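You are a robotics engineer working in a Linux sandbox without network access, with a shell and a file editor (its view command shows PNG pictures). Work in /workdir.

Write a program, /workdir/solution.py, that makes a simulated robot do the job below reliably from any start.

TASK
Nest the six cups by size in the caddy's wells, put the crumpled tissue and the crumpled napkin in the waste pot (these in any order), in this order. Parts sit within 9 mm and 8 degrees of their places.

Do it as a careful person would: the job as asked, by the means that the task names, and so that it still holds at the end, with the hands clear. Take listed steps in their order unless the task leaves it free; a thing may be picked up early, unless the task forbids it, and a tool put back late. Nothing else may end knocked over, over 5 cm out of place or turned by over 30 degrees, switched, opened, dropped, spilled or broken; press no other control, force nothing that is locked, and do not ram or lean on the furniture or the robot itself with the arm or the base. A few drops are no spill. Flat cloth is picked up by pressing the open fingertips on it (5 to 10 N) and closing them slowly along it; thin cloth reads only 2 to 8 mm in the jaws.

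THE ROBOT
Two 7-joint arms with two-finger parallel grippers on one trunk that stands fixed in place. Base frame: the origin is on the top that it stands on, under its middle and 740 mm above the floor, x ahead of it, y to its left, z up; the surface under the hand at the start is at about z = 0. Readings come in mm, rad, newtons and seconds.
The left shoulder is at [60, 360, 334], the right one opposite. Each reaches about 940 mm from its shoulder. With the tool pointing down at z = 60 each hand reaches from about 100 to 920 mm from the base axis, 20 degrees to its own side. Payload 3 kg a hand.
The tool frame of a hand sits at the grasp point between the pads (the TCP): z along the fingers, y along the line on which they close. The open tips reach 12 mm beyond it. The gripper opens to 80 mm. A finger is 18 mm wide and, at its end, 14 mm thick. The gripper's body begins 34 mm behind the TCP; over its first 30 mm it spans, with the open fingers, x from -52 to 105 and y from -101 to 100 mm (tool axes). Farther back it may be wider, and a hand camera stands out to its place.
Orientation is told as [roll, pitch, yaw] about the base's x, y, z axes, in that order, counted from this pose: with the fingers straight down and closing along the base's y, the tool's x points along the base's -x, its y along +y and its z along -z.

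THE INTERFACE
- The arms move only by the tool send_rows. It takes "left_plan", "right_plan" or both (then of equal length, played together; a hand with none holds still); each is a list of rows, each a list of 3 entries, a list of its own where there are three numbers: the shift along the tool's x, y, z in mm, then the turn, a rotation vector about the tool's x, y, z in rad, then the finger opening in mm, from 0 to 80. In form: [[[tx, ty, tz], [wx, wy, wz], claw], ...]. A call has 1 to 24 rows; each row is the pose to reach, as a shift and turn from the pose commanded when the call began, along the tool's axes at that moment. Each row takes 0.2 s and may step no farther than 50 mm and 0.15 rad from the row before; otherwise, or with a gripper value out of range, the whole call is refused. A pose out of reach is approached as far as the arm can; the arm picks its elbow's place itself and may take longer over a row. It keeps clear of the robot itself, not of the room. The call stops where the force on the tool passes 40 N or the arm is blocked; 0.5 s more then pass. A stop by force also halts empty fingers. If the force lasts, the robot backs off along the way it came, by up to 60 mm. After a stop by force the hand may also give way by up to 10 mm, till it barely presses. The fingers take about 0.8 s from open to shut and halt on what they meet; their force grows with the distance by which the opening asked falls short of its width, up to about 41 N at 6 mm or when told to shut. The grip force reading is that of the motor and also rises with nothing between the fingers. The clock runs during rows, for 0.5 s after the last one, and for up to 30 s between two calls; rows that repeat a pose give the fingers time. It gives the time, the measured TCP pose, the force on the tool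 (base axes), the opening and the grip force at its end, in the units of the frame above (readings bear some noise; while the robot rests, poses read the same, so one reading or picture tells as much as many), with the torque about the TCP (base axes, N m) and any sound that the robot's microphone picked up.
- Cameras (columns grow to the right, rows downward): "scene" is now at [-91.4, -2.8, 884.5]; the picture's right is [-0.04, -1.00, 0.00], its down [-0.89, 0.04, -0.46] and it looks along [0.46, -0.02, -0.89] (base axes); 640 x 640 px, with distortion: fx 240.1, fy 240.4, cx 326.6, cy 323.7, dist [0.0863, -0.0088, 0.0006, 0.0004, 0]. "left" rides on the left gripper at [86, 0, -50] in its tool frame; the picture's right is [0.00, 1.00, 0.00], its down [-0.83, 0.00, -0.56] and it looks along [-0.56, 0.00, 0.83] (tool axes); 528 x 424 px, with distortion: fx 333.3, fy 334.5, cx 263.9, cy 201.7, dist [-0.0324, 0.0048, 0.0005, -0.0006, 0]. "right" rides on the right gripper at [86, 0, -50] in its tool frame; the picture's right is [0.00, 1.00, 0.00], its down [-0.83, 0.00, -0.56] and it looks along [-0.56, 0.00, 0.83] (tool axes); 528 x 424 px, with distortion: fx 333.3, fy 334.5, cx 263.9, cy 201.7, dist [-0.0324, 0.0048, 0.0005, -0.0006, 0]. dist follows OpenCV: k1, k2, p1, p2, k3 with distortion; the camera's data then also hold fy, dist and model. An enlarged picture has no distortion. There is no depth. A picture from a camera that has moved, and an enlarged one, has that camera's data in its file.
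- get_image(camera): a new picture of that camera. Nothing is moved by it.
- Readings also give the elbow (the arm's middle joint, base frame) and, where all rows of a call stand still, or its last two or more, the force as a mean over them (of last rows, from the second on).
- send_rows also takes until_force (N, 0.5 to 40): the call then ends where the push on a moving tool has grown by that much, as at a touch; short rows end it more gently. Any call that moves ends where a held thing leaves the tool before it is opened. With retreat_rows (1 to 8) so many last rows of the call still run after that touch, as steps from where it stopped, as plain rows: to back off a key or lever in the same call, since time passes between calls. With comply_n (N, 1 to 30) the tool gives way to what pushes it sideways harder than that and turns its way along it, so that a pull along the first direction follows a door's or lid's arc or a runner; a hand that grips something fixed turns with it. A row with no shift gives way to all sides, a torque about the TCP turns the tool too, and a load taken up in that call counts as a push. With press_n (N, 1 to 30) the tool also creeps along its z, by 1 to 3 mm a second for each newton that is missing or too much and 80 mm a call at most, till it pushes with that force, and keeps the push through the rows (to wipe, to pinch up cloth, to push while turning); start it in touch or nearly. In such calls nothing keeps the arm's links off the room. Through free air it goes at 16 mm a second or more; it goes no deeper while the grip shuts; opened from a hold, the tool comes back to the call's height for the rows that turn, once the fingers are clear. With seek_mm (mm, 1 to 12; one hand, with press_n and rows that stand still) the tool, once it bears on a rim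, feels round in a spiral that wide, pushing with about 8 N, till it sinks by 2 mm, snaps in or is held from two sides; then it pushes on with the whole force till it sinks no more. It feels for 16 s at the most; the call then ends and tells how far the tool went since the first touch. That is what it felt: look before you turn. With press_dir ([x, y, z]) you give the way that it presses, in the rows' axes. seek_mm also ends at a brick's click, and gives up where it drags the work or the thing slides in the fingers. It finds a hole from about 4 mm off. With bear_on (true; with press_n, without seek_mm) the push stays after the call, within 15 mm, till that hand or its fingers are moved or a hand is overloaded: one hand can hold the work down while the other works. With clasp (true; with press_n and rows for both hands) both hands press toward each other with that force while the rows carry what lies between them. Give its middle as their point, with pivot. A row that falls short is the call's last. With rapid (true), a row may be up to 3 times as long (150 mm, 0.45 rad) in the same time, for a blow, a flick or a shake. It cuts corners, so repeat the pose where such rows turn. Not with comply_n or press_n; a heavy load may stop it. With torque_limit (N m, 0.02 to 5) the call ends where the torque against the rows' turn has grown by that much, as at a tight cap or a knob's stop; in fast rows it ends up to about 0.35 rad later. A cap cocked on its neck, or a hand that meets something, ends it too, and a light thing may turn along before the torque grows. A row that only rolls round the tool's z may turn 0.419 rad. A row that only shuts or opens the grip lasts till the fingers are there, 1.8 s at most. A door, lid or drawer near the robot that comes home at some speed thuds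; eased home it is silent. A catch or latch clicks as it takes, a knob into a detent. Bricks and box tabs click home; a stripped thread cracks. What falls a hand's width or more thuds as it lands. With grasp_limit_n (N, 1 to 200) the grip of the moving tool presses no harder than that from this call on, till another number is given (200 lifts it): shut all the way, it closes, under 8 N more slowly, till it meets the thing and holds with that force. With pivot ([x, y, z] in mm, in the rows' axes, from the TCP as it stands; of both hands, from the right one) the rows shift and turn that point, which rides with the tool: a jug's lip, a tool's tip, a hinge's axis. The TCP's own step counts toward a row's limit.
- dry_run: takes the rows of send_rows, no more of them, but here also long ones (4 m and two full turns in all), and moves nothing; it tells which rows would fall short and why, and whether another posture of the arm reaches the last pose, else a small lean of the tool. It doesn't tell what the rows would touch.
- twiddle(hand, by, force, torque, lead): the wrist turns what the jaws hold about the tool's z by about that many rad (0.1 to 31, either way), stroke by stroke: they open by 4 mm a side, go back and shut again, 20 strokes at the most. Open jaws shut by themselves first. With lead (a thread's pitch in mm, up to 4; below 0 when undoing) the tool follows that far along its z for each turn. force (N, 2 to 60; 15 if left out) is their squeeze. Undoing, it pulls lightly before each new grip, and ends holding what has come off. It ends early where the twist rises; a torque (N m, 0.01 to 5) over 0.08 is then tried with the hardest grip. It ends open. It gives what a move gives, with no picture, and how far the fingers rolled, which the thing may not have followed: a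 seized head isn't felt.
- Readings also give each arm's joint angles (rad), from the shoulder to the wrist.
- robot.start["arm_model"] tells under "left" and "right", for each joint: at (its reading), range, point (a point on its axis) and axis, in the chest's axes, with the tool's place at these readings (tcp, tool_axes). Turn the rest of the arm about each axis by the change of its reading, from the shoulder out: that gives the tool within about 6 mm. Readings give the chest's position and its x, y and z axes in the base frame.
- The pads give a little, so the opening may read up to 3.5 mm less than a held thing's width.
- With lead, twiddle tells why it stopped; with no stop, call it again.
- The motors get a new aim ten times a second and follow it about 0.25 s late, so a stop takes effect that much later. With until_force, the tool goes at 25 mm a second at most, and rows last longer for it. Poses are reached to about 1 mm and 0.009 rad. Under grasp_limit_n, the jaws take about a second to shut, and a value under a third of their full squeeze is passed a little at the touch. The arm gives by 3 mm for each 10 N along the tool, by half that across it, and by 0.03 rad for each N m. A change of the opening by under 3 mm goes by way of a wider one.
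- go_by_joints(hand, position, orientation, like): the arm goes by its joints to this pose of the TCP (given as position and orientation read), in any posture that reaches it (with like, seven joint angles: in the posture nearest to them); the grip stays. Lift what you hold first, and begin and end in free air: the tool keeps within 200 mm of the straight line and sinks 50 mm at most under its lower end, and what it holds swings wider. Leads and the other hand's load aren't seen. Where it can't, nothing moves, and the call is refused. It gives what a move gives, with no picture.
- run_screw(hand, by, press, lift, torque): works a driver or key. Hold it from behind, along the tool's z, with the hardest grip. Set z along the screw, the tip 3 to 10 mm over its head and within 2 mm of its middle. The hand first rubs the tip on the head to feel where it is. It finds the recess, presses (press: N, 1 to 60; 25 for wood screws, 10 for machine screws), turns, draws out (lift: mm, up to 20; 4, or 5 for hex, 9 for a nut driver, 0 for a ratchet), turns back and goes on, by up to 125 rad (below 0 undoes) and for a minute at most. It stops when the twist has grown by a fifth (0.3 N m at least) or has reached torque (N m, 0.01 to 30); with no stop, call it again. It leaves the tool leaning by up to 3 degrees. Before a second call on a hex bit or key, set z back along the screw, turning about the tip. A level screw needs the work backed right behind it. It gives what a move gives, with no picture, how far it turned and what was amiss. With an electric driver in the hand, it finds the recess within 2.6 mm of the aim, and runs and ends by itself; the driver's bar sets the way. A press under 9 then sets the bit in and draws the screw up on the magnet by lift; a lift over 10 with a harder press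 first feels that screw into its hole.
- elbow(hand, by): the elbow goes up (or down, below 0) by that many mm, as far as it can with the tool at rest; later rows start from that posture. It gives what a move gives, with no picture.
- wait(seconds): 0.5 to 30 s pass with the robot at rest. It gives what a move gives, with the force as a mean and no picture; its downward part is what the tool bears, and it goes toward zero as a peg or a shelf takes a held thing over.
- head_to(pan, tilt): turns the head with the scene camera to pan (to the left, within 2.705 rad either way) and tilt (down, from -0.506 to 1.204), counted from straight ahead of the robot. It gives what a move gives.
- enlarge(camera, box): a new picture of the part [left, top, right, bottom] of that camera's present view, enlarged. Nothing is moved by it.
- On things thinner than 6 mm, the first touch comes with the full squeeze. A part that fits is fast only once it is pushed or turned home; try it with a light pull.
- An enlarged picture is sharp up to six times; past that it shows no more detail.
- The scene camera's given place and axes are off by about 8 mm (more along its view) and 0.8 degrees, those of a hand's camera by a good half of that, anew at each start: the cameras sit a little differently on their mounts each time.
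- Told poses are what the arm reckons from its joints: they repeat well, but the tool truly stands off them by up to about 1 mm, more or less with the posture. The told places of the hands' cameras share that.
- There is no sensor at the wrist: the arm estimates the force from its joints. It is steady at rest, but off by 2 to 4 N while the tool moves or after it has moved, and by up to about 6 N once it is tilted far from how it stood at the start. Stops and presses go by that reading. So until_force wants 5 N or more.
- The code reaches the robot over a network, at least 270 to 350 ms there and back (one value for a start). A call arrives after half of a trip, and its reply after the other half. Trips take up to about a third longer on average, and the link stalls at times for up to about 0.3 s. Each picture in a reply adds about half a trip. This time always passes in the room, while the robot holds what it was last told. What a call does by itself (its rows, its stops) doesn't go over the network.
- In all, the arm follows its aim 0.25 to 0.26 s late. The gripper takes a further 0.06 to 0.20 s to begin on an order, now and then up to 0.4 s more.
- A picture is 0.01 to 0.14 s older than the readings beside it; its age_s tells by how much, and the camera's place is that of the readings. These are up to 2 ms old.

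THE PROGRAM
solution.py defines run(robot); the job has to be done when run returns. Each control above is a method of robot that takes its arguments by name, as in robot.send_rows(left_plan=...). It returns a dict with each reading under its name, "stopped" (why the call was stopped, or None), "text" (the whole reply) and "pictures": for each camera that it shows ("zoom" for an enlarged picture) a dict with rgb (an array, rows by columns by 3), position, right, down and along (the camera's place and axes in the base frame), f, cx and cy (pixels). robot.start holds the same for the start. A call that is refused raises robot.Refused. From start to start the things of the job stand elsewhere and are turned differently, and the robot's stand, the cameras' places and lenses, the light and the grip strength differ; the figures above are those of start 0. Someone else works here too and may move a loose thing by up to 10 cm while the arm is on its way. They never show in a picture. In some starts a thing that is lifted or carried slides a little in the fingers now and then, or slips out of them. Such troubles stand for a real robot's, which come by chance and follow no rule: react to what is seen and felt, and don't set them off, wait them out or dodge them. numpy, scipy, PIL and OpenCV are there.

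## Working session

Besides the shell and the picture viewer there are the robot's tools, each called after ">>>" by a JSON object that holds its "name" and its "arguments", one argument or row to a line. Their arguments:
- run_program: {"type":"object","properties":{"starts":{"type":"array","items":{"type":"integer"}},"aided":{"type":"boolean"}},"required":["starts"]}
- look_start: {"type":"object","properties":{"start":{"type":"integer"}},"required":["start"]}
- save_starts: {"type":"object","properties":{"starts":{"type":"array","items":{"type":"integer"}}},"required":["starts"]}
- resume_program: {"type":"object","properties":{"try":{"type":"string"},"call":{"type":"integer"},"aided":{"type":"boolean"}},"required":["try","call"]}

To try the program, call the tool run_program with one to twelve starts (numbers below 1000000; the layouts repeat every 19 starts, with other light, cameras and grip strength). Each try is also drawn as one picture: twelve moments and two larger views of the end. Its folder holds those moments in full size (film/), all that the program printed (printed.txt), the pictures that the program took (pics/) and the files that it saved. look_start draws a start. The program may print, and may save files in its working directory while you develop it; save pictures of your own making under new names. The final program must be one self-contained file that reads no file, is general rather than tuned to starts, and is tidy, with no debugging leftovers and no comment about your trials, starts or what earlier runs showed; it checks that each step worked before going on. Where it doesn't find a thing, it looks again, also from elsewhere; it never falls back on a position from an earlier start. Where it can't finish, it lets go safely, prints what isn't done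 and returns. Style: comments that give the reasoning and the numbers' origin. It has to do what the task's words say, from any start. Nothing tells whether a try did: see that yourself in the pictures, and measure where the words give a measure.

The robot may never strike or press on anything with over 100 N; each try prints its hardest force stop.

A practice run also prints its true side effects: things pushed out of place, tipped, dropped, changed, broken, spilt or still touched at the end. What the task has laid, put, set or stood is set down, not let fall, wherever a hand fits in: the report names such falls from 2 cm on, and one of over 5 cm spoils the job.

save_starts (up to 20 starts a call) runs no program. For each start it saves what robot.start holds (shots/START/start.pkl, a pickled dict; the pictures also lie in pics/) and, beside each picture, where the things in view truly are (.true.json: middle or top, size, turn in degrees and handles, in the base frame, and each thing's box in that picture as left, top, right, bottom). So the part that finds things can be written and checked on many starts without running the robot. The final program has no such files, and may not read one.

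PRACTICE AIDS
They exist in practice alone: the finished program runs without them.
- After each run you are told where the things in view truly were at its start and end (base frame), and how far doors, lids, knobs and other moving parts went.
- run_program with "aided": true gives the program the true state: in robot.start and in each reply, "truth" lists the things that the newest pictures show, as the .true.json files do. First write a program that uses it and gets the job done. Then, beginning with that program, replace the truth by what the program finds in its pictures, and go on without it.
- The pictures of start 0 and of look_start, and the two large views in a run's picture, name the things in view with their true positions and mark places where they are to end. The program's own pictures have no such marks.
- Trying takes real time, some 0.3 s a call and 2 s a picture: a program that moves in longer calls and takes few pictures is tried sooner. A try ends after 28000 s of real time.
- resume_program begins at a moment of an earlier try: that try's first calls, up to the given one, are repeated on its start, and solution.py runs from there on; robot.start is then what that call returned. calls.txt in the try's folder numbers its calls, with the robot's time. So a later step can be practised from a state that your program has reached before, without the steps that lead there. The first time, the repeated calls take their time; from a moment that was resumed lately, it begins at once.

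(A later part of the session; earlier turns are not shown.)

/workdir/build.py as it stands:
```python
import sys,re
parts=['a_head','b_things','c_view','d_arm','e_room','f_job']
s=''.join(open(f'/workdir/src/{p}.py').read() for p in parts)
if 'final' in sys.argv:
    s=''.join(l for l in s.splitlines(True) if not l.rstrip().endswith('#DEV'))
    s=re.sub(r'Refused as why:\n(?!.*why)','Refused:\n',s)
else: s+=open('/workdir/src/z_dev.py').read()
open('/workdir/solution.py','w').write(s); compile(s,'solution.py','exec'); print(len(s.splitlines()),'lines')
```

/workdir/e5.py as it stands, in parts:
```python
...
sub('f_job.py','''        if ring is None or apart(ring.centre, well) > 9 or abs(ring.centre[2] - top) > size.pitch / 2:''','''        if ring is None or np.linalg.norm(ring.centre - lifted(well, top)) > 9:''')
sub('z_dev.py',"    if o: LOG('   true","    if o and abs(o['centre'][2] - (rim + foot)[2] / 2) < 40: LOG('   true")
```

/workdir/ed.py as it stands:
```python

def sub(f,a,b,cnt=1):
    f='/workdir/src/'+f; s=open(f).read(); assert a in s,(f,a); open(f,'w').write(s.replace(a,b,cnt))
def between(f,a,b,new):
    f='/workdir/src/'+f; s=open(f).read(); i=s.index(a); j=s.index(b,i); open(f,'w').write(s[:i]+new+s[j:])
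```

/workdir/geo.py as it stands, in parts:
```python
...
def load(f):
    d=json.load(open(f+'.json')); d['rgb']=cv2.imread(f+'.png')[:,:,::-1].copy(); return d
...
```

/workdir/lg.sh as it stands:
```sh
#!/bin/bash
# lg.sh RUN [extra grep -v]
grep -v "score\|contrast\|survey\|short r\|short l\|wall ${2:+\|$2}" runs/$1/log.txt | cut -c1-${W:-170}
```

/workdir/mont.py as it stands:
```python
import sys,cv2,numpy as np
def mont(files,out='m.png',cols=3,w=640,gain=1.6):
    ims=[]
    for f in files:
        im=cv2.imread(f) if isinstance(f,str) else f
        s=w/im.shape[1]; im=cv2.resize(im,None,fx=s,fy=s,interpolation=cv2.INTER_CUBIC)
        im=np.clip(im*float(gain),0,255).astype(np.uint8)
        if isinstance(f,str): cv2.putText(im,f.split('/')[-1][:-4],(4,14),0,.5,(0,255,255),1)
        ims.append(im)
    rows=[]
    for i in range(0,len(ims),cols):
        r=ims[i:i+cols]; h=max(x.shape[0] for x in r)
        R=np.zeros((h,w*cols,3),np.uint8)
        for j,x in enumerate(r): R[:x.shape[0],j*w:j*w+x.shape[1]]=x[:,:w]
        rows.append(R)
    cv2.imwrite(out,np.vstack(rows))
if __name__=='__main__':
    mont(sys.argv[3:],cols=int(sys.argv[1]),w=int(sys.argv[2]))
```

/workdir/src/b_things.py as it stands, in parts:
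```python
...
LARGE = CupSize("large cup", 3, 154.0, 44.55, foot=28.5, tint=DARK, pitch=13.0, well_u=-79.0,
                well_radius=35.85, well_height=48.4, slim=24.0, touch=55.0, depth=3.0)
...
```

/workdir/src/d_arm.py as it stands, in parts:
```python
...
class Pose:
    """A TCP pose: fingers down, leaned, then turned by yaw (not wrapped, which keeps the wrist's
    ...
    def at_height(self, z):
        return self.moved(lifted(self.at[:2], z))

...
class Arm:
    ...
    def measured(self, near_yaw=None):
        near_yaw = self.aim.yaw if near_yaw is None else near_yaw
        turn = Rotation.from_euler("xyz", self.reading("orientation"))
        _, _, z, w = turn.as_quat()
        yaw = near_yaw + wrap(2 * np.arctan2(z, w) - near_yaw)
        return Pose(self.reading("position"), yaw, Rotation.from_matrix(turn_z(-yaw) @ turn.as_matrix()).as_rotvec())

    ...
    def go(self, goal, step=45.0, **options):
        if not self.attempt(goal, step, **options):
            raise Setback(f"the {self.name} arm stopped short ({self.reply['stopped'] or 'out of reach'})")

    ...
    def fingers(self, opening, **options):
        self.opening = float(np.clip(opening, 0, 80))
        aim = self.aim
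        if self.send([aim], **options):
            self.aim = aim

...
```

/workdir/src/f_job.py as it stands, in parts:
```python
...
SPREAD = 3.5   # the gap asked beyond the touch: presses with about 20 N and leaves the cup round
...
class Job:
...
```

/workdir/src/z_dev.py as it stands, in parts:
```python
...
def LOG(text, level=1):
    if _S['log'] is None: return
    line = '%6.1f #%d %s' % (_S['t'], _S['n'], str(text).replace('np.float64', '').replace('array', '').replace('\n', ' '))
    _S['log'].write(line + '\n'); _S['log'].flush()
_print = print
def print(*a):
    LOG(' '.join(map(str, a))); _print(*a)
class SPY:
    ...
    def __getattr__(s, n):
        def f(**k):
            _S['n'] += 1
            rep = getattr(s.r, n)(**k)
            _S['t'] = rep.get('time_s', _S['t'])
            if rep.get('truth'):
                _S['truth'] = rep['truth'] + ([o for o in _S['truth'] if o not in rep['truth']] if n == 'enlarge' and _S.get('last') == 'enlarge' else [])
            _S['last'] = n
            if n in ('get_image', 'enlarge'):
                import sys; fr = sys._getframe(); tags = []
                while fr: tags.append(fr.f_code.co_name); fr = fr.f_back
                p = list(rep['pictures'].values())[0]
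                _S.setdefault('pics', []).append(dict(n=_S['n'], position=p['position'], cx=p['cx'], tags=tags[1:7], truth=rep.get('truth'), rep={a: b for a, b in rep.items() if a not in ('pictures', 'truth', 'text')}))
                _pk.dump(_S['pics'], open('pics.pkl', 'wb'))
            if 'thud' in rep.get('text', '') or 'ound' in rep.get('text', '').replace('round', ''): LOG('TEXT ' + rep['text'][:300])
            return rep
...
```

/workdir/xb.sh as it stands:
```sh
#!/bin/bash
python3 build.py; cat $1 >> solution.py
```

```bash
cd /workdir && grep -v "score\|contrast" runs/021_start5/log.txt | cut -c1-260 | head -120; ls runs/021_start5
```

```text
  73.3 #38 calibrated 32 rings misfit 0.79 [('scene', 8), ('left', 9), ('right', 15)]
  77.6 #41 survey caddy [186. -82.] -176 err (([-0., -0.]), (-0.0)) l[ 353 -258]e1 l[483 158]e1 l[293 130]e1 s[387 -30]e1 s[ 109 -221]e1 s[ 459 -134]e0 p[214 266]e2 p[ 208 -266]e2
  77.6 #42 plan left small cup at [387. -30.] cost 0.5 pick yaw -3.14 lean 0.00 room 32 place yaw -3.14 lean [0. 0.] z 80 room 45 refusals 0
  89.4 #45 seen small cup [386.7 -30. ] err [-1.3  0. ]
  92.5 #47 near ring ((0.64), (29.6))
  92.5 #47 seen small cup [386.3 -30.2] err [-1.7 -0.2]
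  98.2 #51 spread gap 22.4 bias -1.0
 100.3 #53 hold slid 0.0 gap 22.6
 100.3 #53    foot moved [ 1.  -0.5  0. ]
 100.3 #53    true: mid err [-1.  -0.5 -0.8] tilt 0 (seen 1.0) foot z err -0.3
 105.5 #56 hold slid 0.0 gap 22.6
 105.5 #56    true: mid err [-0.7 -0.2 -1.1] tilt 1 (seen 0.2) foot z err 0.4
 105.5 #56 mouth (([184.8, -82. ]), ([-1. ,  0.5]), (0.25), (1.0))
 108.3 #58 hold slid -1.0 gap 22.6
 108.3 #58    true: mid err [-1.1 -0.5 -0.9] tilt 1 (seen 0.1) foot z err 0.6
 108.3 #58 mouth (([184.7, -82.1]), ([-0.1, -0.1]), (0.75), (0.61))
 112.3 #60 short left goal [184.8 -82.   79. ] now [184.6 -82.1  80.3]: stopped in row 4 (left hand): the force on the tool changed by as much as was asked; the commanded pose now lies on the row's line, as far along as the tool got
 112.3 #60 seated short 1.3 force [0.5 0.  0.8]
 115.7 #63 stack [-0.3  0.8  2.3]
 122.3 #67 survey caddy [186. -82.] -176 err (([-0., -0.]), (-0.0)) l[483 158]e1 l[ 353 -258]e1 l[293 130]e1 s[ 459 -134]e0 s[ 109 -221]e1 p[214 266]e2 p[ 208 -266]e2
 122.3 #68 plan left small cup at [ 459. -134.] cost 0.6 pick yaw -2.88 lean 0.00 room 31 place yaw -2.88 lean [0. 0.] z 89 room 39 refusals 0
 133.2 #71 seen small cup [ 458.9 -134. ] err [-0.1  0. ]
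 136.2 #73 near ring None
 136.2 #73 Setback: the small cup is no longer where it was.
 141.9 #77 survey caddy [186. -82.] -176 err (([-0., -0.]), (-0.0)) l[ 353 -258]e1 l[483 158]e1 l[293 130]e1 s[445 -39]e1 s[ 109 -221]e1 p[214 266]e2 p[ 208 -266]e2
 141.9 #78 plan left small cup at [445. -39.] cost 0.9 pick yaw -3.14 lean 0.00 room 47 place yaw -3.14 lean [0. 0.] z 89 room 39 refusals 0
 150.1 #80 seen small cup [445. -39.] err [-1. -1.]
 153.3 #82 near ring ((0.7), (29.4))
 153.3 #82 seen small cup [445.3 -38.8] err [-0.7 -0.8]
 163.0 #86 spread gap 22.4 bias 0.0
 165.1 #88 hold slid -0.5 gap 22.4
 165.1 #88    foot moved [0.5 0.  0. ]
 165.1 #88    true: mid err [-0.4  0.  -0.6] tilt 1 (seen 0.4) foot z err -0.1
 170.7 #91 hold slid 0.5 gap 22.4
 170.7 #91    true: mid err [-0.6 -0.5 -1. ] tilt 1 (seen 0.2) foot z err -0.5
 170.7 #91 mouth (([183.6, -81.9]), ([-2.2,  0.6]), (0.25), (0.97))
 173.1 #93 hold slid 0.0 gap 22.4
 173.1 #93    true: mid err [-0.9 -0.3 -1.7] tilt 1 (seen 0.2) foot z err -0.2
 173.1 #93 mouth (([183.9, -82.2]), ([ 0.4, -0.4]), (0.5), (0.63))
 178.4 #95 short left goal [183.5 -81.9  88.5] now [183.6 -81.8  92.8]: stopped in row 6 (left hand): the force on the tool changed by as much as was asked; the commanded pose now lies on the row's line, as far along as the tool got
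 178.4 #95 seated short 4.3 force [0.  0.6 1.2]
 180.6 #97 short left goal [183.5 -81.9  88.5] now [183.5 -81.9  91.9]: stopped in row 1 (left hand): the force on the tool changed by as much as was asked; the commanded pose now lies on the row's line, as far along as the tool got
 180.6 #97 seated again 3.4 force [-0.5  0.3  0.8]
 184.0 #100 stack [-1.  -0.7  4.6]
 190.5 #104 survey caddy [186. -82.] -176 err (([-0., -0.]), (-0.0)) l[483 158]e1 l[ 353 -258]e1 l[293 130]e1 s[ 109 -221]e1 p[214 266]e3 p[ 208 -266]e3
 196.7 #106 dry left of 9: left hand would fall short: row 5, 6, 7, 8 (row 5: the arm would meet the other arm; short by 59.0 mm and 0.209 rad; another posture of the arm reaches the last pose)
 196.7 #107 dry left of 9: left hand would fall short: row 5, 6, 7, 8 (row 5: the arm would meet the other arm; short by 105.0 mm and 0.541 rad; another posture of the arm reaches the last pose)
 196.7 #108 dry left of 9: left hand would fall short: row 5, 6, 7, 8 (row 5: the arm would meet the other arm; short by 44.0 mm and 0.122 rad; another posture of the arm reaches the last pose)
 196.7 #109 dry left of 9: left hand would fall short: row 5, 6, 7, 8 (row 5: the arm would meet the other arm; short by 78.0 mm and 0.175 rad; another posture of the arm reaches the last pose)
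 196.7 #110 dry left of 9: left hand would fall short: row 5, 6, 7, 8 (row 5: the arm would meet the other arm; short by 107.0 mm and 0.559 rad; another posture of the arm reaches the last pose)
 196.7 #111 dry left of 10: left hand would fall short: row 5, 6, 7, 8, 9, 10 (row 5: the arm would meet the other arm; short by 87.0 mm and 0.576 rad; another posture of the arm reaches the last pose)
 196.7 #112 dry left of 9: left hand would fall short: row 5, 6, 7, 8 (row 5: the arm would meet the other arm; short by 47.0 mm and 0.157 rad; another posture of the arm reaches the last pose)
 196.7 #113 dry left of 9: left hand would fall short: row 5, 6, 7, 8 (row 5: the arm would meet the other arm; short by 107.0 mm and 0.209 rad; another posture of the arm reaches the last pose)
 196.7 #114 dry left of 9: left hand would fall short: row 5, 6, 7, 8 (row 5: the arm would meet the other arm; short by 69.0 mm and 0.244 rad; another posture of the arm reaches the last pose)
 196.7 #115 dry left of 9: left hand would fall short: row 5, 6, 7, 8 (row 5: the arm would meet the other arm; short by 62.0 mm and 0.035 rad; another posture of the arm reaches the last pose)
 196.7 #116 dry left of 10: left hand would fall short: row 5, 6, 7, 8, 9, 10 (row 5: the arm would meet the other arm; short by 55.0 mm and 0.017 rad; another posture of the arm reaches the last pose)
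 196.7 #117 dry left of 9: left hand would fall short: row 5, 6, 7, 8 (row 5: the arm would meet the other arm; short by 113.0 mm and 0.227 rad; another posture of the arm reaches the last pose)
 196.7 #118 dry left of 9: left hand would fall short: row 5, 6, 7, 8 (row 5: the arm would meet the other arm; short by 107.0 mm and 0.541 rad; another posture of the arm reaches the last pose)
 196.7 #119 dry left of 9: left hand would fall short: row 5, 6, 7 (row 5: the arm would meet the other arm; short by 53.0 mm and 0.122 rad; another posture of the arm reaches the last pose)
 196.7 #120 dry left of 10: left hand would fall short: row 5, 6, 7, 8, 9 (row 5: the arm would meet the other arm; short by 104.0 mm and 0.611 rad; another posture of the arm reaches the last pose)
 196.7 #121 dry left of 9: left hand would fall short: row 5, 6, 7, 8 (row 5: the arm would meet the other arm; short by 107.0 mm and 0.576 rad; another posture of the arm reaches the last pose)
 196.7 #122 dry left of 9: left hand would fall short: row 5, 6, 7, 8 (row 5: the arm would meet the other arm; short by 101.0 mm and 0.192 rad; another posture of the arm reaches the last pose)
 196.7 #123 dry left of 9: left hand would fall short: row 5, 6, 7, 8 (row 5: the arm would meet the other arm; short by 55.0 mm and 0.035 rad; another posture of the arm reaches the last pose)
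 196.7 #124 dry left of 9: left hand would fall short: row 5, 6, 7, 8 (row 5: the arm would meet the other arm; short by 79.0 mm and 0.279 rad; another posture of the arm reaches the last pose)
 196.7 #125 dry left of 9: left hand would fall short: row 5, 6, 7, 8 (row 5: the arm would meet the other arm; short by 99.0 mm and 0.559 rad; another posture of the arm reaches the last pose)
 196.7 #126 dry left of 9: left hand would fall short: row 5, 6, 7, 8 (row 5: the arm would meet the other arm; short by 58.0 mm and 0.175 rad; another posture of the arm reaches the last pose)
 196.7 #127 dry left of 10: left hand would fall short: row 5, 6, 7, 8, 9, 10 (row 5: the arm would meet the other arm; short by 81.0 mm and 0.035 rad; another posture of the arm reaches the last pose)
 196.7 #128 dry left of 9: left hand would fall short: row 5, 6, 7, 8 (row 5: the arm would meet the other arm; short by 66.0 mm and 0.157 rad; another posture of the arm reaches the last pose)
 196.7 #129 dry left of 11: left hand would fall short: row 5, 6, 7, 8, 9, 10, 11 (row 5: the arm would meet the other arm; short by 57.0 mm and 0.646 rad; another posture of the arm reaches the last pose)
 196.7 #130 dry left of 10: left hand would fall short: row 5, 6, 7, 8 (row 5: the arm would meet the other arm; short by 59.0 mm and 0.209 rad; another posture of the arm reaches the last pose)
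 196.7 #131 dry left of 10: left hand would fall short: row 5, 6, 7, 8 (row 5: the arm would meet the other arm; short by 105.0 mm and 0.541 rad; another posture of the arm reaches the last pose)
 196.7 #132 dry left of 10: left hand would fall short: row 5, 6, 7, 8 (row 5: the arm would meet the other arm; short by 78.0 mm and 0.175 rad; another posture of the arm reaches the last pose)
 196.7 #133 dry left of 10: left hand would fall short: row 5, 6, 7, 8 (row 5: the arm would meet the other arm; short by 44.0 mm and 0.122 rad; another posture of the arm reaches the last pose)
 196.7 #134 dry left of 10: left hand would fall short: row 5, 6, 7, 8 (row 5: the arm would meet the other arm; short by 107.0 mm and 0.559 rad; another posture of the arm reaches the last pose)
 196.7 #135 dry left of 10: left hand would fall short: row 5, 6, 7, 8, 9 (row 5: the arm would meet the other arm; short by 87.0 mm and 0.576 rad; another posture of the arm reaches the last pose)
 196.7 #136 dry left of 10: left hand would fall short: row 5, 6, 7, 8 (row 5: the arm would meet the other arm; short by 107.0 mm and 0.209 rad; another posture of the arm reaches the last pose)
 196.7 #137 dry left of 11: left hand would fall short: row 5, 6, 7, 8 (row 5: the arm would meet the other arm; short by 47.0 mm and 0.157 rad; another posture of the arm reaches the last pose)
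 196.7 #138 dry left of 10: left hand would fall short: row 5, 6, 7, 8 (row 5: the arm would meet the other arm; short by 69.0 mm and 0.244 rad; another posture of the arm reaches the last pose)
 196.7 #139 dry left of 10: left hand would fall short: row 5, 6, 7, 8 (row 5: the arm would meet the other arm; short by 62.0 mm and 0.035 rad; another posture of the arm reaches the last pose)
 196.7 #140 dry left of 10: left hand would fall short: row 5, 6, 7, 8, 9 (row 5: the arm would meet the other arm; short by 56.0 mm and 0.401 rad; another posture of the arm reaches the last pose)
 196.7 #141 dry left of 10: left hand would fall short: row 5, 6, 7, 8 (row 5: the arm would meet the other arm; short by 55.0 mm and 0.017 rad; another posture of the arm reaches the last pose)
 196.7 #142 dry left of 10: left hand would fall short: row 5, 6, 7, 8 (row 5: the arm would meet the other arm; short by 113.0 mm and 0.227 rad; another posture of the arm reaches the last pose)
 196.7 #143 dry left of 10: left hand would fall short: row 5, 6, 7, 8 (row 5: the arm would meet the other arm; short by 107.0 mm and 0.541 rad; another posture of the arm reaches the last pose)
 196.7 #144 dry left of 10: left hand would fall short: row 5, 6, 7, 8 (row 5: the arm would meet the other arm; short by 101.0 mm and 0.192 rad; another posture of the arm reaches the last pose)
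 196.7 #145 dry left of 10: left hand would fall short: row 5, 6, 7, 8 (row 5: the arm would meet the other arm; short by 79.0 mm and 0.279 rad; another posture of the arm reaches the last pose)
 196.7 #146 dry left of 10: left hand would fall short: row 5, 6, 7, 8 (row 5: the arm would meet the other arm; short by 99.0 mm and 0.559 rad; another posture of the arm reaches the last pose)
 196.7 #147 dry left of 10: left hand would fall short: row 5, 6, 7, 8 (row 5: the arm would meet the other arm; short by 55.0 mm and 0.035 rad; another posture of the arm reaches the last pose)
 196.7 #148 dry left of 10: left hand would fall short: row 5, 6, 7, 8, 9 (row 5: the arm would meet the other arm; short by 53.0 mm and 0.122 rad; another posture of the arm reaches the last pose)
 196.7 #149 dry left of 12: left hand would fall short: row 5, 6, 7, 8 (row 5: the arm would meet the other arm; short by 107.0 mm and 0.576 rad; another posture of the arm reaches the last pose)
 196.7 #150 dry left of 10: left hand would fall short: row 5, 6, 7, 8 (row 5: the arm would meet the other arm; short by 58.0 mm and 0.175 rad; another posture of the arm reaches the last pose)
 196.7 #151 dry left of 10: left hand would fall short: row 5, 6, 7, 8 (row 5: the arm would meet the other arm; short by 104.0 mm and 0.611 rad; another posture of the arm reaches the last pose)
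 196.7 #152 dry left of 10: left hand would fall short: row 5, 6, 7, 8 (row 5: the arm would meet the other arm; short by 94.0 mm and 0.332 rad; another posture of the arm reaches the last pose)
 196.7 #153 dry left of 10: left hand would fall short: row 5, 6, 7, 8 (row 5: the arm would meet the other arm; short by 40.0 mm and 0.559 rad; another posture of the arm reaches the last pose)
 196.7 #154 dry left of 10: left hand would fall short: row 5, 6, 7, 8 (row 5: the arm would meet the other arm; short by 59.0 mm and 0.209 rad; another posture of the arm reaches the last pose)
 196.7 #155 dry left of 10: left hand would fall short: row 5, 6, 7 (row 5: the arm would meet the other arm; short by 44.0 mm and 0.122 rad; another posture of the arm reaches the last pose)
 196.7 #156 dry left of 10: left hand would fall short: row 5, 6, 7, 8 (row 5: the arm would meet the other arm; short by 105.0 mm and 0.541 rad; another posture of the arm reaches the last pose)
 196.7 #157 dry left of 10: left hand would fall short: row 5, 6, 7, 8 (row 5: the arm would meet the other arm; short by 78.0 mm and 0.175 rad; another posture of the arm reaches the last pose)
 196.7 #158 dry left of 10: left hand would fall short: row 5, 6, 7, 8 (row 5: the arm would meet the other arm; short by 107.0 mm and 0.559 rad; another posture of the arm reaches the last pose)
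 196.7 #159 dry left of 10: left hand would fall short: row 5, 6, 7, 8, 9 (row 5: the arm would meet the other arm; short by 87.0 mm and 0.576 rad; another posture of the arm reaches the last pose)
 196.7 #160 dry left of 10: left hand would fall short: row 5, 6, 7 (row 5: the arm would meet the other arm; short by 47.0 mm and 0.157 rad; another posture of the arm reaches the last pose)
 196.7 #161 dry left of 10: left hand would fall short: row 5, 6, 7, 8 (row 5: the arm would meet the other arm; short by 107.0 mm and 0.209 rad; another posture of the arm reaches the last pose)
 196.7 #162 dry left of 10: left hand would fall short: row 5, 6, 7, 8 (row 5: the arm would meet the other arm; short by 69.0 mm and 0.244 rad; another posture of the arm reaches the last pose)
 196.7 #163 dry left of 10: left hand would fall short: row 5, 6, 7, 8 (row 5: the arm would meet the other arm; short by 62.0 mm and 0.035 rad; another posture of the arm reaches the last pose)
 196.7 #164 dry left of 10: left hand would fall short: row 5, 6, 7, 8, 9, 10 (row 5: the arm would meet the other arm; short by 56.0 mm and 0.401 rad; another posture of the arm reaches the last pose)
 196.7 #165 dry left of 10: left hand would fall short: row 5, 6, 7, 8 (row 5: the arm would meet the other arm; short by 55.0 mm and 0.017 rad; another posture of the arm reaches the last pose)
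 196.7 #166 dry left of 10: left hand would fall short: row 5, 6, 7, 8 (row 5: the arm would meet the other arm; short by 113.0 mm and 0.227 rad; another posture of the arm reaches the last pose)
 196.7 #167 dry left of 10: left hand would fall short: row 5, 6, 7, 8 (row 5: the arm would meet the other arm; short by 107.0 mm and 0.541 rad; another posture of the arm reaches the last pose)
 196.7 #168 dry left of 10: left hand would fall short: row 5, 6, 7, 8 (row 5: the arm would meet the other arm; short by 53.0 mm and 0.122 rad; another posture of the arm reaches the last pose)
 196.7 #169 dry left of 10: left hand would fall short: row 5, 6, 7, 8 (row 5: the arm would meet the other arm; short by 79.0 mm and 0.279 rad; another posture of the arm reaches the last pose)
 196.7 #170 dry left of 10: left hand would fall short: row 5, 6, 7, 8 (row 5: the arm would meet the other arm; short by 107.0 mm and 0.576 rad; another posture of the arm reaches the last pose)
 196.7 #171 dry left of 10: left hand would fall short: row 5, 6, 7, 8 (row 5: the arm would meet the other arm; short by 55.0 mm and 0.035 rad; another posture of the arm reaches the last pose)
 196.7 #172 dry left of 10: left hand would fall short: row 5, 6, 7, 8 (row 5: the arm would meet the other arm; short by 99.0 mm and 0.559 rad; another posture of the arm reaches the last pose)
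 196.7 #173 dry left of 10: left hand would fall short: row 5, 6, 7, 8 (row 5: the arm would meet the other arm; short by 101.0 mm and 0.192 rad; another posture of the arm reaches the last pose)
 196.7 #174 dry left of 10: left hand would fall short: row 5, 6, 7, 8 (row 5: the arm would meet the other arm; short by 58.0 mm and 0.175 rad; another posture of the arm reaches the last pose)
 196.7 #175 dry left of 10: left hand would fall short: row 5, 6, 7, 8 (row 5: the arm would meet the other arm; short by 104.0 mm and 0.611 rad; another posture of the arm reaches the last pose)
 196.7 #176 dry left of 10: left hand would fall short: row 5, 6, 7, 8 (row 5: the arm would meet the other arm; short by 81.0 mm and 0.035 rad; another posture of the arm reaches the last pose)
 196.7 #177 dry left of 10: left hand would fall short: row 5, 6, 7, 8 (row 5: the arm would meet the other arm; short by 40.0 mm and 0.559 rad; another posture of the arm reaches the last pose)
 196.7 #178 dry left of 11: left hand would fall short: row 5, 6, 7, 8 (row 5: the arm would meet the other arm; short by 59.0 mm and 0.209 rad; another posture of the arm reaches the last pose)
 196.7 #179 dry left of 11: left hand would fall short: row 5, 6, 7 (row 5: the arm would meet the other arm; short by 44.0 mm and 0.122 rad; another posture of the arm reaches the last pose)
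 196.7 #180 dry left of 11: left hand would fall short: row 5, 6, 7, 8 (row 5: the arm would meet the other arm; short by 105.0 mm and 0.541 rad; another posture of the arm reaches the last pose)
calls.txt
film
film.png
log.txt
mounts.pkl
pics
pics.pkl
printed.txt
solution.py
```

```bash
cd /workdir && grep -v "score\|contrast\|dry left" runs/021_start5/log.txt | cut -c1-220 | sed -n 40,80p; grep -v "dry_run\|get_image\|enlarge" runs/021_start5/calls.txt | tail -30
```

```text
 178.4 #95 short left goal [183.5 -81.9  88.5] now [183.6 -81.8  92.8]: stopped in row 6 (left hand): the force on the tool changed by as much as was asked; the commanded pose now lies on the row's line, as far along as 
 178.4 #95 seated short 4.3 force [0.  0.6 1.2]
 180.6 #97 short left goal [183.5 -81.9  88.5] now [183.5 -81.9  91.9]: stopped in row 1 (left hand): the force on the tool changed by as much as was asked; the commanded pose now lies on the row's line, as far along as 
 180.6 #97 seated again 3.4 force [-0.5  0.3  0.8]
 184.0 #100 stack [-1.  -0.7  4.6]
 190.5 #104 survey caddy [186. -82.] -176 err (([-0., -0.]), (-0.0)) l[483 158]e1 l[ 353 -258]e1 l[293 130]e1 s[ 109 -221]e1 p[214 266]e3 p[ 208 -266]e3
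 196.7 #201 Setback: no arm has a clear way to a small cup.
 227.1 #204 survey caddy [186. -82.] -176 err (([-0., -0.]), (-0.0)) l[483 158]e1 l[ 353 -258]e1 l[293 130]e1 s[ 109 -221]e1 p[214 266]e2 p[ 208 -266]e2
 232.8 #301 Setback: no arm has a clear way to a small cup.
 263.1 #304 survey caddy [186. -82.] -176 err (([-0., -0.]), (-0.0)) l[483 158]e1 l[ 353 -258]e1 l[293 130]e1 s[ 109 -221]e1 p[214 266]e2 p[ 208 -267]e2
 268.8 #401 Setback: no arm has a clear way to a small cup.
 298.9 #404 survey caddy [186. -82.] -176 err (([-0., -0.]), (-0.0)) l[ 353 -258]e1 l[483 158]e1 l[293 130]e1 s[ 109 -221]e1 p[214 266]e2 p[ 208 -266]e2
 305.1 #501 Setback: no arm has a clear way to a small cup.
 335.4 #504 survey caddy [186. -82.] -176 err (([-0., -0.]), (-0.0)) l[483 158]e1 l[ 353 -258]e1 l[293 130]e1 s[ 109 -221]e1 p[214 266]e2 p[ 208 -266]e2
 341.2 #601 Setback: no arm has a clear way to a small cup.
 371.4 #604 survey caddy [186. -82.] -176 err (([-0., -0.]), (-0.0)) l[483 158]e1 l[ 353 -258]e1 l[293 130]e1 s[ 109 -221]e1 p[214 266]e2 p[ 208 -266]e2
 377.4 #701 Setback: no arm has a clear way to a small cup.
 407.7 #704 survey caddy [186. -82.] -176 err (([-0., -0.]), (-0.0)) l[483 158]e1 l[ 353 -258]e1 l[293 130]e1 s[ 109 -221]e1 p[214 266]e2 p[ 208 -266]e2
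 407.7 #704 small cups in the caddy: 2 of 3
 407.7 #704 large cups in the caddy: 0 of 3
 407.7 #704 paper wads in the caddy: 0 of 2
75 141.9 s go_by_joints
79 150.1 s send_rows
81 153.3 s send_rows
83 154.8 s send_rows
84 157.2 s send_rows
85 163.0 s send_rows
87 165.1 s send_rows
89 167.9 s send_rows
90 170.7 s send_rows
92 173.1 s send_rows
94 174.6 s send_rows
95 178.4 s send_rows
96 179.4 s send_rows
97 180.6 s send_rows
98 182.0 s send_rows
99 184.0 s send_rows
101 186.4 s send_rows
102 190.5 s go_by_joints
105 196.7 s go_by_joints
202 227.1 s go_by_joints
205 232.8 s go_by_joints
302 263.1 s go_by_joints
305 268.8 s go_by_joints
402 298.9 s go_by_joints
405 305.1 s go_by_joints
502 335.4 s go_by_joints
505 341.2 s go_by_joints
602 371.4 s go_by_joints
605 377.4 s go_by_joints
702 407.7 s go_by_joints
```

View /workdir/runs/021_start5/film.png

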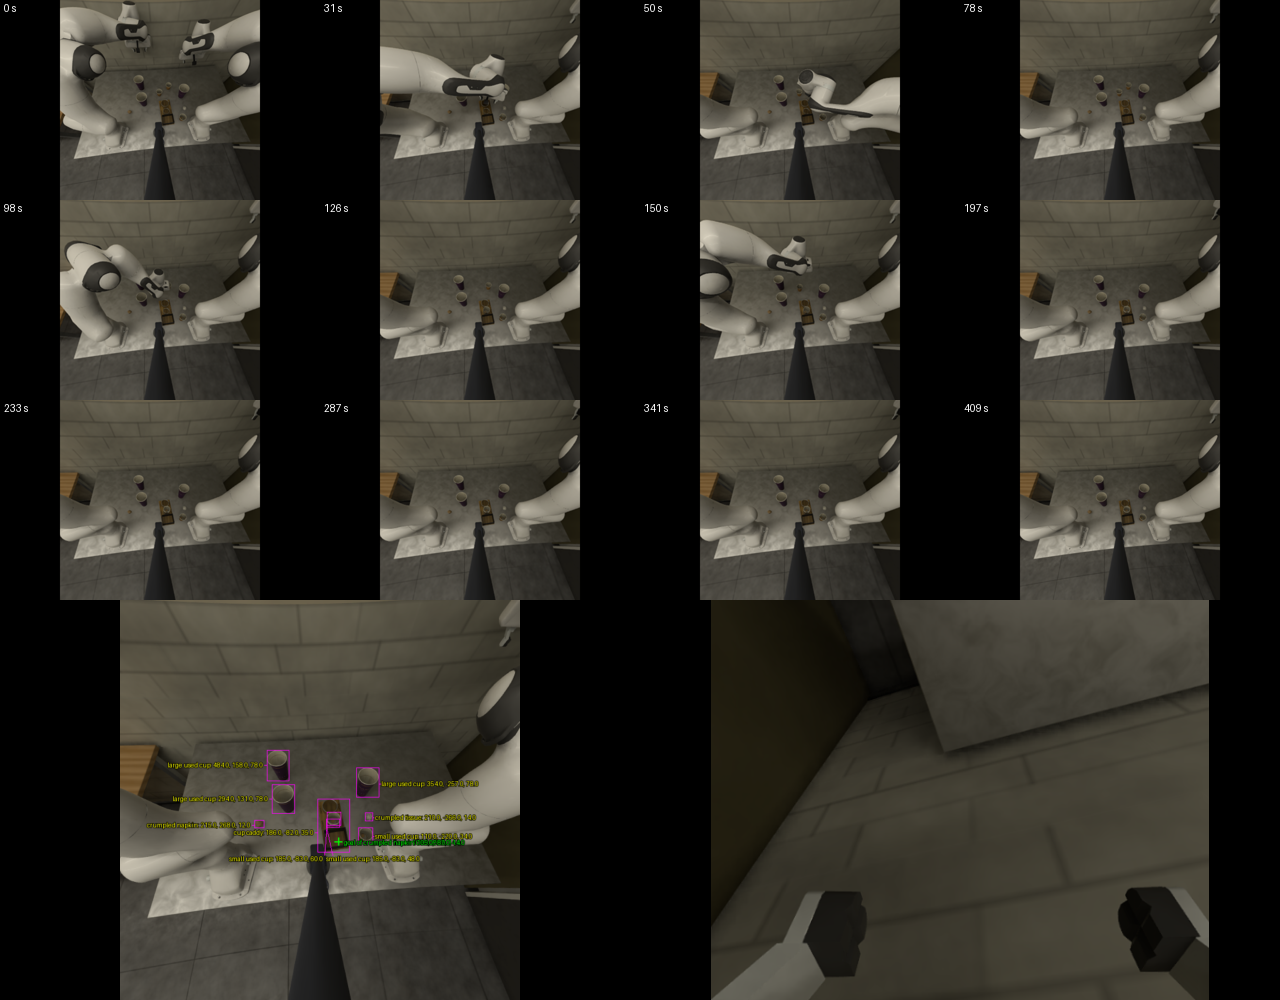

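```bash
cd /workdir && cat > t18.py <<'E'
import pickle,glob,numpy as np
for r in sorted(glob.glob('runs/*/pics.pkl')):
    P=[p for p in pickle.load(open(r,'rb')) if p.get('truth')]
    if not P: continue
    T=[o for p in P[-2:] for o in p['truth']]
    cad=[o for o in T if 'caddy' in o['name']]
    for key in ('small','large'):
        c={tuple(o['centre']):o for o in T if key in o['name']}.values()
        c=sorted([o for o in c if o['centre'][2]>(45 if key=='small' else 88)],key=lambda o:o['centre'][2])
        if len(c)>1: print(r.split('/')[1],key,[(o['centre'][2],o['yaw'],o['tilt']) for o in c],[(round(b['centre'][2]-a['centre'][2],1),round((b['yaw']-a['yaw'])%360,1),round((b['yaw']-a['yaw'])%15,1),round((b['yaw']-a['yaw'])%22.5,1)) for a,b in zip(c,c[1:])])
print(c[0] if c else T[0])
E
python3 t18.py
```

```text
013_start9 small [(48.0, 171.0, 0), (57.0, 82.0, 0)] [(9.0, 271.0, 1.0, 1.0)]
014_start0 small [(48.0, -101.0, 0), (57.0, 115.0, 0), (66.0, -10.0, 0)] [(9.0, 216.0, 6.0, 13.5), (9.0, 235.0, 10.0, 10.0)]
014_start9 small [(48.0, 171.0, 0), (57.0, 81.0, 0), (68.0, -13.0, 0)] [(9.0, 270.0, 0.0, 0.0), (11.0, 266.0, 11.0, 18.5)]
015_start0 small [(48.0, 116.0, 0), (57.0, -118.0, 0), (68.0, -89.0, 0)] [(9.0, 126.0, 6.0, 13.5), (11.0, 29.0, 14.0, 6.5)]
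015_start9 small [(48.0, 168.0, 0), (57.0, 78.0, 0), (67.0, -14.0, 0)] [(9.0, 270.0, 0.0, 0.0), (10.0, 268.0, 13.0, 20.5)]
015_start9 large [(92.0, -67.0, 0), (105.0, 169.0, 0), (119.0, 151.0, 0)] [(13.0, 236.0, 11.0, 11.0), (14.0, 342.0, 12.0, 4.5)]
018_start0 small [(48.0, -70.0, 0), (59.0, 121.0, 0), (71.0, -69.0, 0)] [(11.0, 191.0, 11.0, 11.0), (12.0, 170.0, 5.0, 12.5)]
018_start0 large [(92.0, -11.0, 0), (105.0, 169.0, 0), (122.0, 38.0, 0)] [(13.0, 180.0, 0.0, 0.0), (17.0, 229.0, 4.0, 4.0)]
018_start5 small [(48.0, -139.0, 0), (57.0, 113.0, 0)] [(9.0, 252.0, 12.0, 4.5)]
018_start9 small [(48.0, -175.0, 0), (59.0, 80.0, 0), (68.0, -11.0, 0)] [(11.0, 255.0, 0.0, 7.5), (9.0, 269.0, 14.0, 21.5)]
018_start9 large [(92.0, -98.0, 0), (105.0, 172.0, 0), (118.0, 154.0, 0)] [(13.0, 270.0, 0.0, 0.0), (13.0, 342.0, 12.0, 4.5)]
021_start16 small [(48.0, 136.0, 0), (59.0, -105.0, 0)] [(11.0, 119.0, 14.0, 6.5)]
021_start17 small [(48.0, 81.0, 0), (57.0, -99.0, 0), (66.0, 153.0, 0)] [(9.0, 180.0, 0.0, 0.0), (9.0, 252.0, 12.0, 4.5)]
021_start17 large [(92.0, 133.0, 0), (108.0, -87.0, 0), (124.0, -155.0, 0)] [(16.0, 140.0, 5.0, 5.0), (16.0, 292.0, 7.0, 22.0)]
021_start5 small [(48.0, -126.0, 0), (60.0, 115.0, 0)] [(12.0, 241.0, 1.0, 16.0)]
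{'name': 'cup caddy', 'centre': [186.0, -82.0, 35.0], 'size': [250.0, 112.0, 69.0], 'yaw': -176.0, 'tilt': 0, 'foot_top_z': [0.0, 69.0]}
```

```bash
cd /workdir && W=200 ./lg.sh 021_start17 "true\|foot moved\|dry" | sed -n 1,200p | grep -n "plan\|seated\|stack\|mouth" | tail -32; cat x1.py
```

```text
28: 172.1 #94 seated short 4.9 force [-0.4 -0.2  0.3]
29: 174.4 #96 seated again 4.3 force [-1.5  0.2 -0.3]
30: 177.9 #99 stack [-1.9 -0.1  1.2]
31: 191.3 #105 plan left small cup at [ 262. -270.] cost 1.6 pick yaw -0.26 lean 0.00 room 22 place yaw -1.57 lean [0. 0.] z 98 room 39 refusals 0
38: 215.8 #119 mouth (([248.2, -13.2]), ([-1.8,  0.1]), (0.0), (0.86))
40: 218.3 #121 mouth (([248.9, -13.8]), ([ 0.6, -0.6]), (0.5), (0.61))
41: 223.7 #123 seated short 6.5 force [0.1 1.6 0.8]
42: 226.1 #125 seated again 6.5 force [1.3 0.9 1.8]
43: 229.5 #128 stack [-2.3  0.6  1.2]
44: 236.3 #134 plan right large cup at [ 389. -244.] cost 0.9 pick yaw 0.52 lean 0.15 room 124 place yaw 0.52 lean [0.   0.15] z 165 room 43 refusals 0
51: 265.1 #147 mouth (([250.4,  65.7]), ([0.2, 0. ]), (0.0), (0.6))
53: 267.9 #149 mouth (([251.2,  65.9]), ([0.8, 0.2]), (0.25), (0.46))
54: 272.5 #151 seated short 1.6 force [ 0.1 -1.8  0.8]
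55: 276.2 #154 stack [0.3 0.3 0.8]
56: 288.0 #160 plan right large cup at [280. 220.] cost 0.9 pick yaw 0.52 lean 0.00 room 31 place yaw 0.52 lean [0. 0.] z 178 room 41 refusals 0
63: 317.2 #173 mouth (([250.8,  66.1]), ([0.6, 0.4]), (0.5), (0.48))
65: 318.8 #175 mouth (([250.6,  65.9]), ([-0.2, -0.1]), (0.5), (0.56))
66: 327.6 #177 seated short 3.9 force [-0.5 -0.5  2.1]
67: 330.0 #179 seated again 3.9 force [-0.3 -0.8  1.6]
68: 333.7 #182 stack [0.2 0.7 3.8]
69: 348.1 #189 plan right large cup at [142. 217.] cost 2.6 pick yaw 4.45 lean 0.30 room 38 place yaw 2.36 lean [0.  0.3] z 191 room 30 refusals 0
76: 381.4 #203 mouth (([248.9,  66.3]), ([-1.2,  0.6]), (0.75), (0.46))
78: 383.0 #205 mouth (([249.3,  66.6]), ([0.4, 0.2]), (1.0), (0.46))
79: 391.6 #207 seated short 7.0 force [1.2 0.1 2.1]
80: 394.0 #209 seated again 6.9 force [ 1.1 -0.6  2.1]
81: 397.7 #212 stack [-0.9 -0.4  6.8]
82: 406.5 #218 plan left paper wad at [456. 344.] cost 9.8 pick yaw 0.26 lean 0.00 room 54 place yaw -1.58 lean [0.  0.2] z 53 room 12 refusals 0
84: 412.9 #221 plan left paper wad at [456. 346.] cost 8.0 pick yaw -0.79 lean 0.00 room 54 place yaw -1.58 lean [0.  0.2] z 53 room 12 refusals 0
87: 434.6 #231 plan left paper wad at [460. 344.] cost 6.7 pick yaw -1.58 lean 0.20 room 124 place yaw -1.57 lean [0.  0.2] z 53 room 12 refusals 0
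89: 456.7 #246 plan left paper wad at [ 402. -362.] cost 11.3 pick yaw -3.67 lean 0.30 room 43 place yaw -1.58 lean [0.  0.3] z 57 room 10 refusals 0
91: 470.3 #250 plan left paper wad at [ 403. -363.] cost 10.1 pick yaw -3.67 lean 0.30 room 43 place yaw -1.58 lean [0.  0.3] z 57 room 10 refusals 0
94: 489.8 #260 plan left paper wad at [ 404. -362.] cost 5.8 pick yaw -1.59 lean 0.30 room 128 place yaw -1.57 lean [0.  0.3] z 57 room 10 refusals 0

def text(arm, *goals):
    poses, last = [], arm.aim
    for goal in goals:
        count = 1 + int(max(apart(goal.at, last.at) / 200, abs(goal.yaw - last.yaw) / 1.4))
        poses += [arm.between(last, goal, (i + 1) / count) for i in range(count)]; last = goal
    t = arm.robot.dry_run(**{f"{arm.name}_plan": arm.rows(poses)})['text']
    if 'fall short' not in t: return 'OK'
    m = re.search(r'row (\d+): (.*?); short by ([\d.]+) mm and ([\d.]+) rad;? ?(.*)', t)
    return '%s/%d %s %s %s' % (m[1], len(poses), m[2].replace('the arm would meet ', '').replace(' at its end (1 is at the shoulder)', ''), m[3], m[5].replace('another posture of the arm reaches the last pose', 'AP')[:90]) if m else t
def run(robot):
    job = Job(robot); room = job.room; room.done[SMALL]=2
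    room.caddy=Caddy(np.array([186.,-82]),np.radians(-176))
    left, right = job.arms
    for arm in job.arms: arm.park()
    cup = np.array([110., -220])
    right.park(right.bearing(cup))
    for yaw in (-2.9, -2.4, -1.9):
        for lean in (0.45, 0.7, 1.0):
            p = Pose(lifted(cup, 66.), yaw, pitched(lean))
            _print('L yaw %.2f lean %.2f room %.0f' % (yaw, lean, room.clearance(left, p)), text(left, p.moved((300, -100, 250)), p.moved((220, -130, 110)), p.moved((160, -180, 100)), p))
    for yaw in (-0.4, 0.4, 1.23, 2.0, 2.8):
        for lean in (0.0, 0.25, 0.45, 0.7):
            d = right.bearing(cup) - yaw
            p = Pose(lifted(cup, 66.), yaw, lean * np.array([-np.sin(d), np.cos(d), 0]))
            _print('R yaw %.2f lean %.2f room %.0f span %.0f' % (yaw, lean, room.clearance(right, p), np.linalg.norm(right.wrist(p) - right.shoulder)), text(right, p.moved((300, -150, 250)), p.moved((220, -130, 110)), p))
    _print(right.model['range'])
```

```bash
cd /workdir && python3 - <<'E'
from ed import *
sub('z_dev.py',"            if 'thud' in","            if rep.get('stopped') and 'as much as was asked' not in rep['stopped']: LOG('STOP %s %s' % (n, rep['stopped']))\n            if 'thud' in")
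E
cat > x1.py <<'E'

def cups(job, arm, key):
    t = job.robot.get_image(camera=arm.name)['truth']
    c = sorted([o for o in t if key in o['name']], key=lambda o: o['centre'][2])
    return c, ' '.join('z%.0f y%.0f(%.0f) t%d' % (o['centre'][2], o['yaw'], o['yaw'] % 18, o['tilt']) for o in c)
def run(robot):
    job = Job(robot); arm = job.arms[1]; size = LARGE
    arm.aim = arm.measured(2.36); arm.opening = size.touch + SPREAD
    c, s = cups(job, arm, 'large'); _print('start', s, arm.aim.at, arm.gap)
    for trial, h in enumerate((12, 12, 12, 12, 6, 6, 6, 6, 17, 17, 17, 17)):
        drop = c[2]['centre'][2] - c[1]['centre'][2] - size.pitch - h
        arm.go(arm.aim.at_height(arm.aim.at[2] - drop), step=10.0)
        c, s0 = cups(job, arm, 'large')
        arm.fingers(size.slim)
        c, s1 = cups(job, arm, 'large')
        arm.go(arm.aim.at_height(c[2]['foot_top_z'][1] - 1.5 - size.depth), step=10.0)
        arm.fingers(size.touch + SPREAD)
        arm.go(arm.aim.at_height(arm.aim.at[2] + 25), step=10.0)
        c, s2 = cups(job, arm, 'large')
        _print(h, '|', s0, '|', s1, '|', s2)
        if c[0]['centre'][2] > 96 or c[1]['centre'][2] > 114: _print('stack lifted'); arm.go(arm.aim.at_height(arm.aim.at[2] - 24), step=10.0); break
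        arm.go(Pose(arm.aim.at, arm.aim.yaw + np.radians((5, 9, 13, 7)[trial % 4]), arm.aim.lean))
E
./xb.sh x1.py
```

```text
1338 lines
```

>>> {"name": "resume_program", "arguments": {
  "try": "021_start17",
  "call": 205,
  "aided": true
}}

```text
start 17: the program ran to its end; ended at 402 s after 10 calls; force stops 0; side effects: returned cup is still touched; picture: runs/022_start17/film.png
truly, at the start (base frame, mm): cup caddy middle [250.0, -13.0, 35.0], turned -90.0 degrees; small used cup middle [264.0, -269.0, 34.0], turned -131.0 degrees; small used cup middle [389.0, 78.0, 34.0], turned 80.0 degrees; small used cup middle [426.0, -93.0, 34.0], turned -105.0 degrees; large used cup middle [143.0, 216.0, 78.0], turned -38.0 degrees; large used cup middle [280.0, 220.0, 78.0], turned -88.0 degrees; large used cup middle [390.0, -243.0, 78.0], turned 144.0 degrees; crumpled tissue middle [404.0, -361.0, 14.0], turned 156.0 degrees; waste pot top [250.0, -94.0, 14.0], turned -90.0 degrees; crumpled napkin middle [457.0, 344.0, 12.0], turned -39.0 degrees
truly, at the end (base frame, mm): cup caddy middle [250.0, -13.0, 35.0], turned -90.0 degrees; small used cup middle [248.0, -13.0, 66.0], turned 153.0 degrees; small used cup middle [248.0, -13.0, 48.0], turned 81.0 degrees; small used cup middle [248.0, -13.0, 57.0], turned -99.0 degrees; large used cup middle [249.0, 65.0, 125.0], turned -155.0 degrees; large used cup middle [249.0, 65.0, 109.0], turned -87.0 degrees; large used cup middle [249.0, 65.0, 92.0], turned 133.0 degrees; waste pot top [249.0, -94.0, 14.0], turned -90.0 degrees; crumpled napkin middle [457.0, 344.0, 12.0], turned -39.0 degrees
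start z92 y133(7) t0 z108 y-87(3) t0 z271 y-156(6) t0 [249.2  65.8 345.6] 54.6
12 | z92 y133(7) t0 z108 y-87(3) t0 z133 y-156(6) t0 | z92 y133(7) t0 z108 y-87(3) t0 z124 y-155(7) t0 | z116 y133(7) t1 z133 y-87(3) t1 z149 y-155(7) t1
stack lifted
```

```bash
cd /workdir && ls start0/pics shots/0 shots/0/pics; python3 -c "
import json,glob
for f in glob.glob('shots/0/pics/*scene*.true.json'):
    for o in json.load(open(f)): print(o)
" | cut -c1-300; ls runs/022_start17/pics
```

```text
shots/0:
pics
start.pkl

shots/0/pics:
000_left.json
000_left.png
000_left.true.json
000_right.json
000_right.png
000_right.true.json
000_scene.json
000_scene.png
000_scene.true.json

start0/pics:
000_left.json
000_left.png
000_right.json
000_right.png
000_scene.json
000_scene.png
time_s
things
242_right.json
242_right.png
243_right.json
243_right.png
245_right.json
245_right.png
247_right.json
247_right.png
252_right.json
252_right.png
```

View /workdir/start0/pics/000_scene.png

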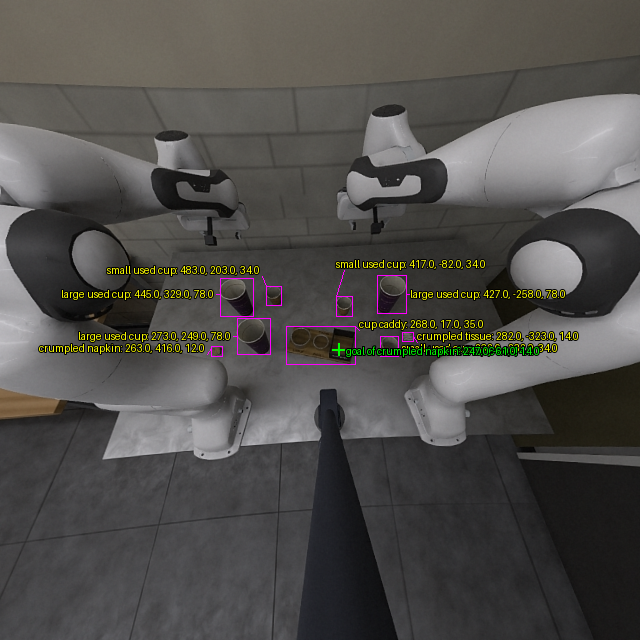

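```bash
cd /workdir && python3 -c "
import json,glob
for f in glob.glob('shots/0/pics/*scene*.true.json'):
    for o in json.load(open(f))['things']: print(o)
" | cut -c1-300; python3 -c "
import mont
mont.mont(['runs/022_start17/pics/245_right.png','runs/022_start17/pics/247_right.png'],cols=2,w=800)"
```

```text
{'name': 'cup caddy', 'centre': [268.0, 17.0, 35.0], 'size': [250.0, 112.0, 69.0], 'yaw': -105.0, 'tilt': 0, 'foot_top_z': [0.0, 69.0], 'box': [286, 326, 355, 364]}
{'name': 'small used cup', 'centre': [232.0, -232.0, 34.0], 'size': [62.0, 59.0, 68.0], 'yaw': 120.0, 'tilt': 0, 'foot_top_z': [0.0, 68.0], 'box': [380, 336, 398, 356]}
{'name': 'small used cup', 'centre': [483.0, 203.0, 34.0], 'size': [62.0, 59.0, 68.0], 'yaw': -9.0, 'tilt': 0, 'foot_top_z': [0.0, 68.0], 'box': [266, 286, 281, 305]}
{'name': 'small used cup', 'centre': [417.0, -82.0, 34.0], 'size': [62.0, 59.0, 68.0], 'yaw': -69.0, 'tilt': 0, 'foot_top_z': [0.0, 68.0], 'box': [336, 296, 352, 316]}
{'name': 'large used cup', 'centre': [273.0, 249.0, 78.0], 'size': [93.0, 93.0, 155.0], 'yaw': 168.0, 'tilt': 0, 'foot_top_z': [0.0, 155.0], 'box': [237, 318, 270, 354]}
{'name': 'large used cup', 'centre': [445.0, 329.0, 78.0], 'size': [93.0, 93.0, 155.0], 'yaw': 38.0, 'tilt': 0, 'foot_top_z': [0.0, 155.0], 'box': [220, 278, 253, 316]}
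{'name': 'large used cup', 'centre': [427.0, -258.0, 78.0], 'size': [93.0, 93.0, 155.0], 'yaw': -11.0, 'tilt': 0, 'foot_top_z': [0.0, 155.0], 'box': [377, 275, 406, 313]}
{'name': 'crumpled tissue', 'centre': [282.0, -323.0, 14.0], 'size': [41.0, 35.0, 27.0], 'yaw': 74.0, 'tilt': 0, 'foot_top_z': [0.0, 28.0], 'box': [402, 332, 413, 341]}
{'name': 'waste pot', 'top': [247.0, -61.0, 14.0], 'size': [70.0, 90.0], 'yaw': -105.0}
{'name': 'crumpled napkin', 'centre': [263.0, 416.0, 12.0], 'size': [39.0, 35.0, 24.0], 'yaw': -51.0, 'tilt': 0, 'foot_top_z': [0.0, 24.0], 'box': [211, 346, 222, 356]}
```

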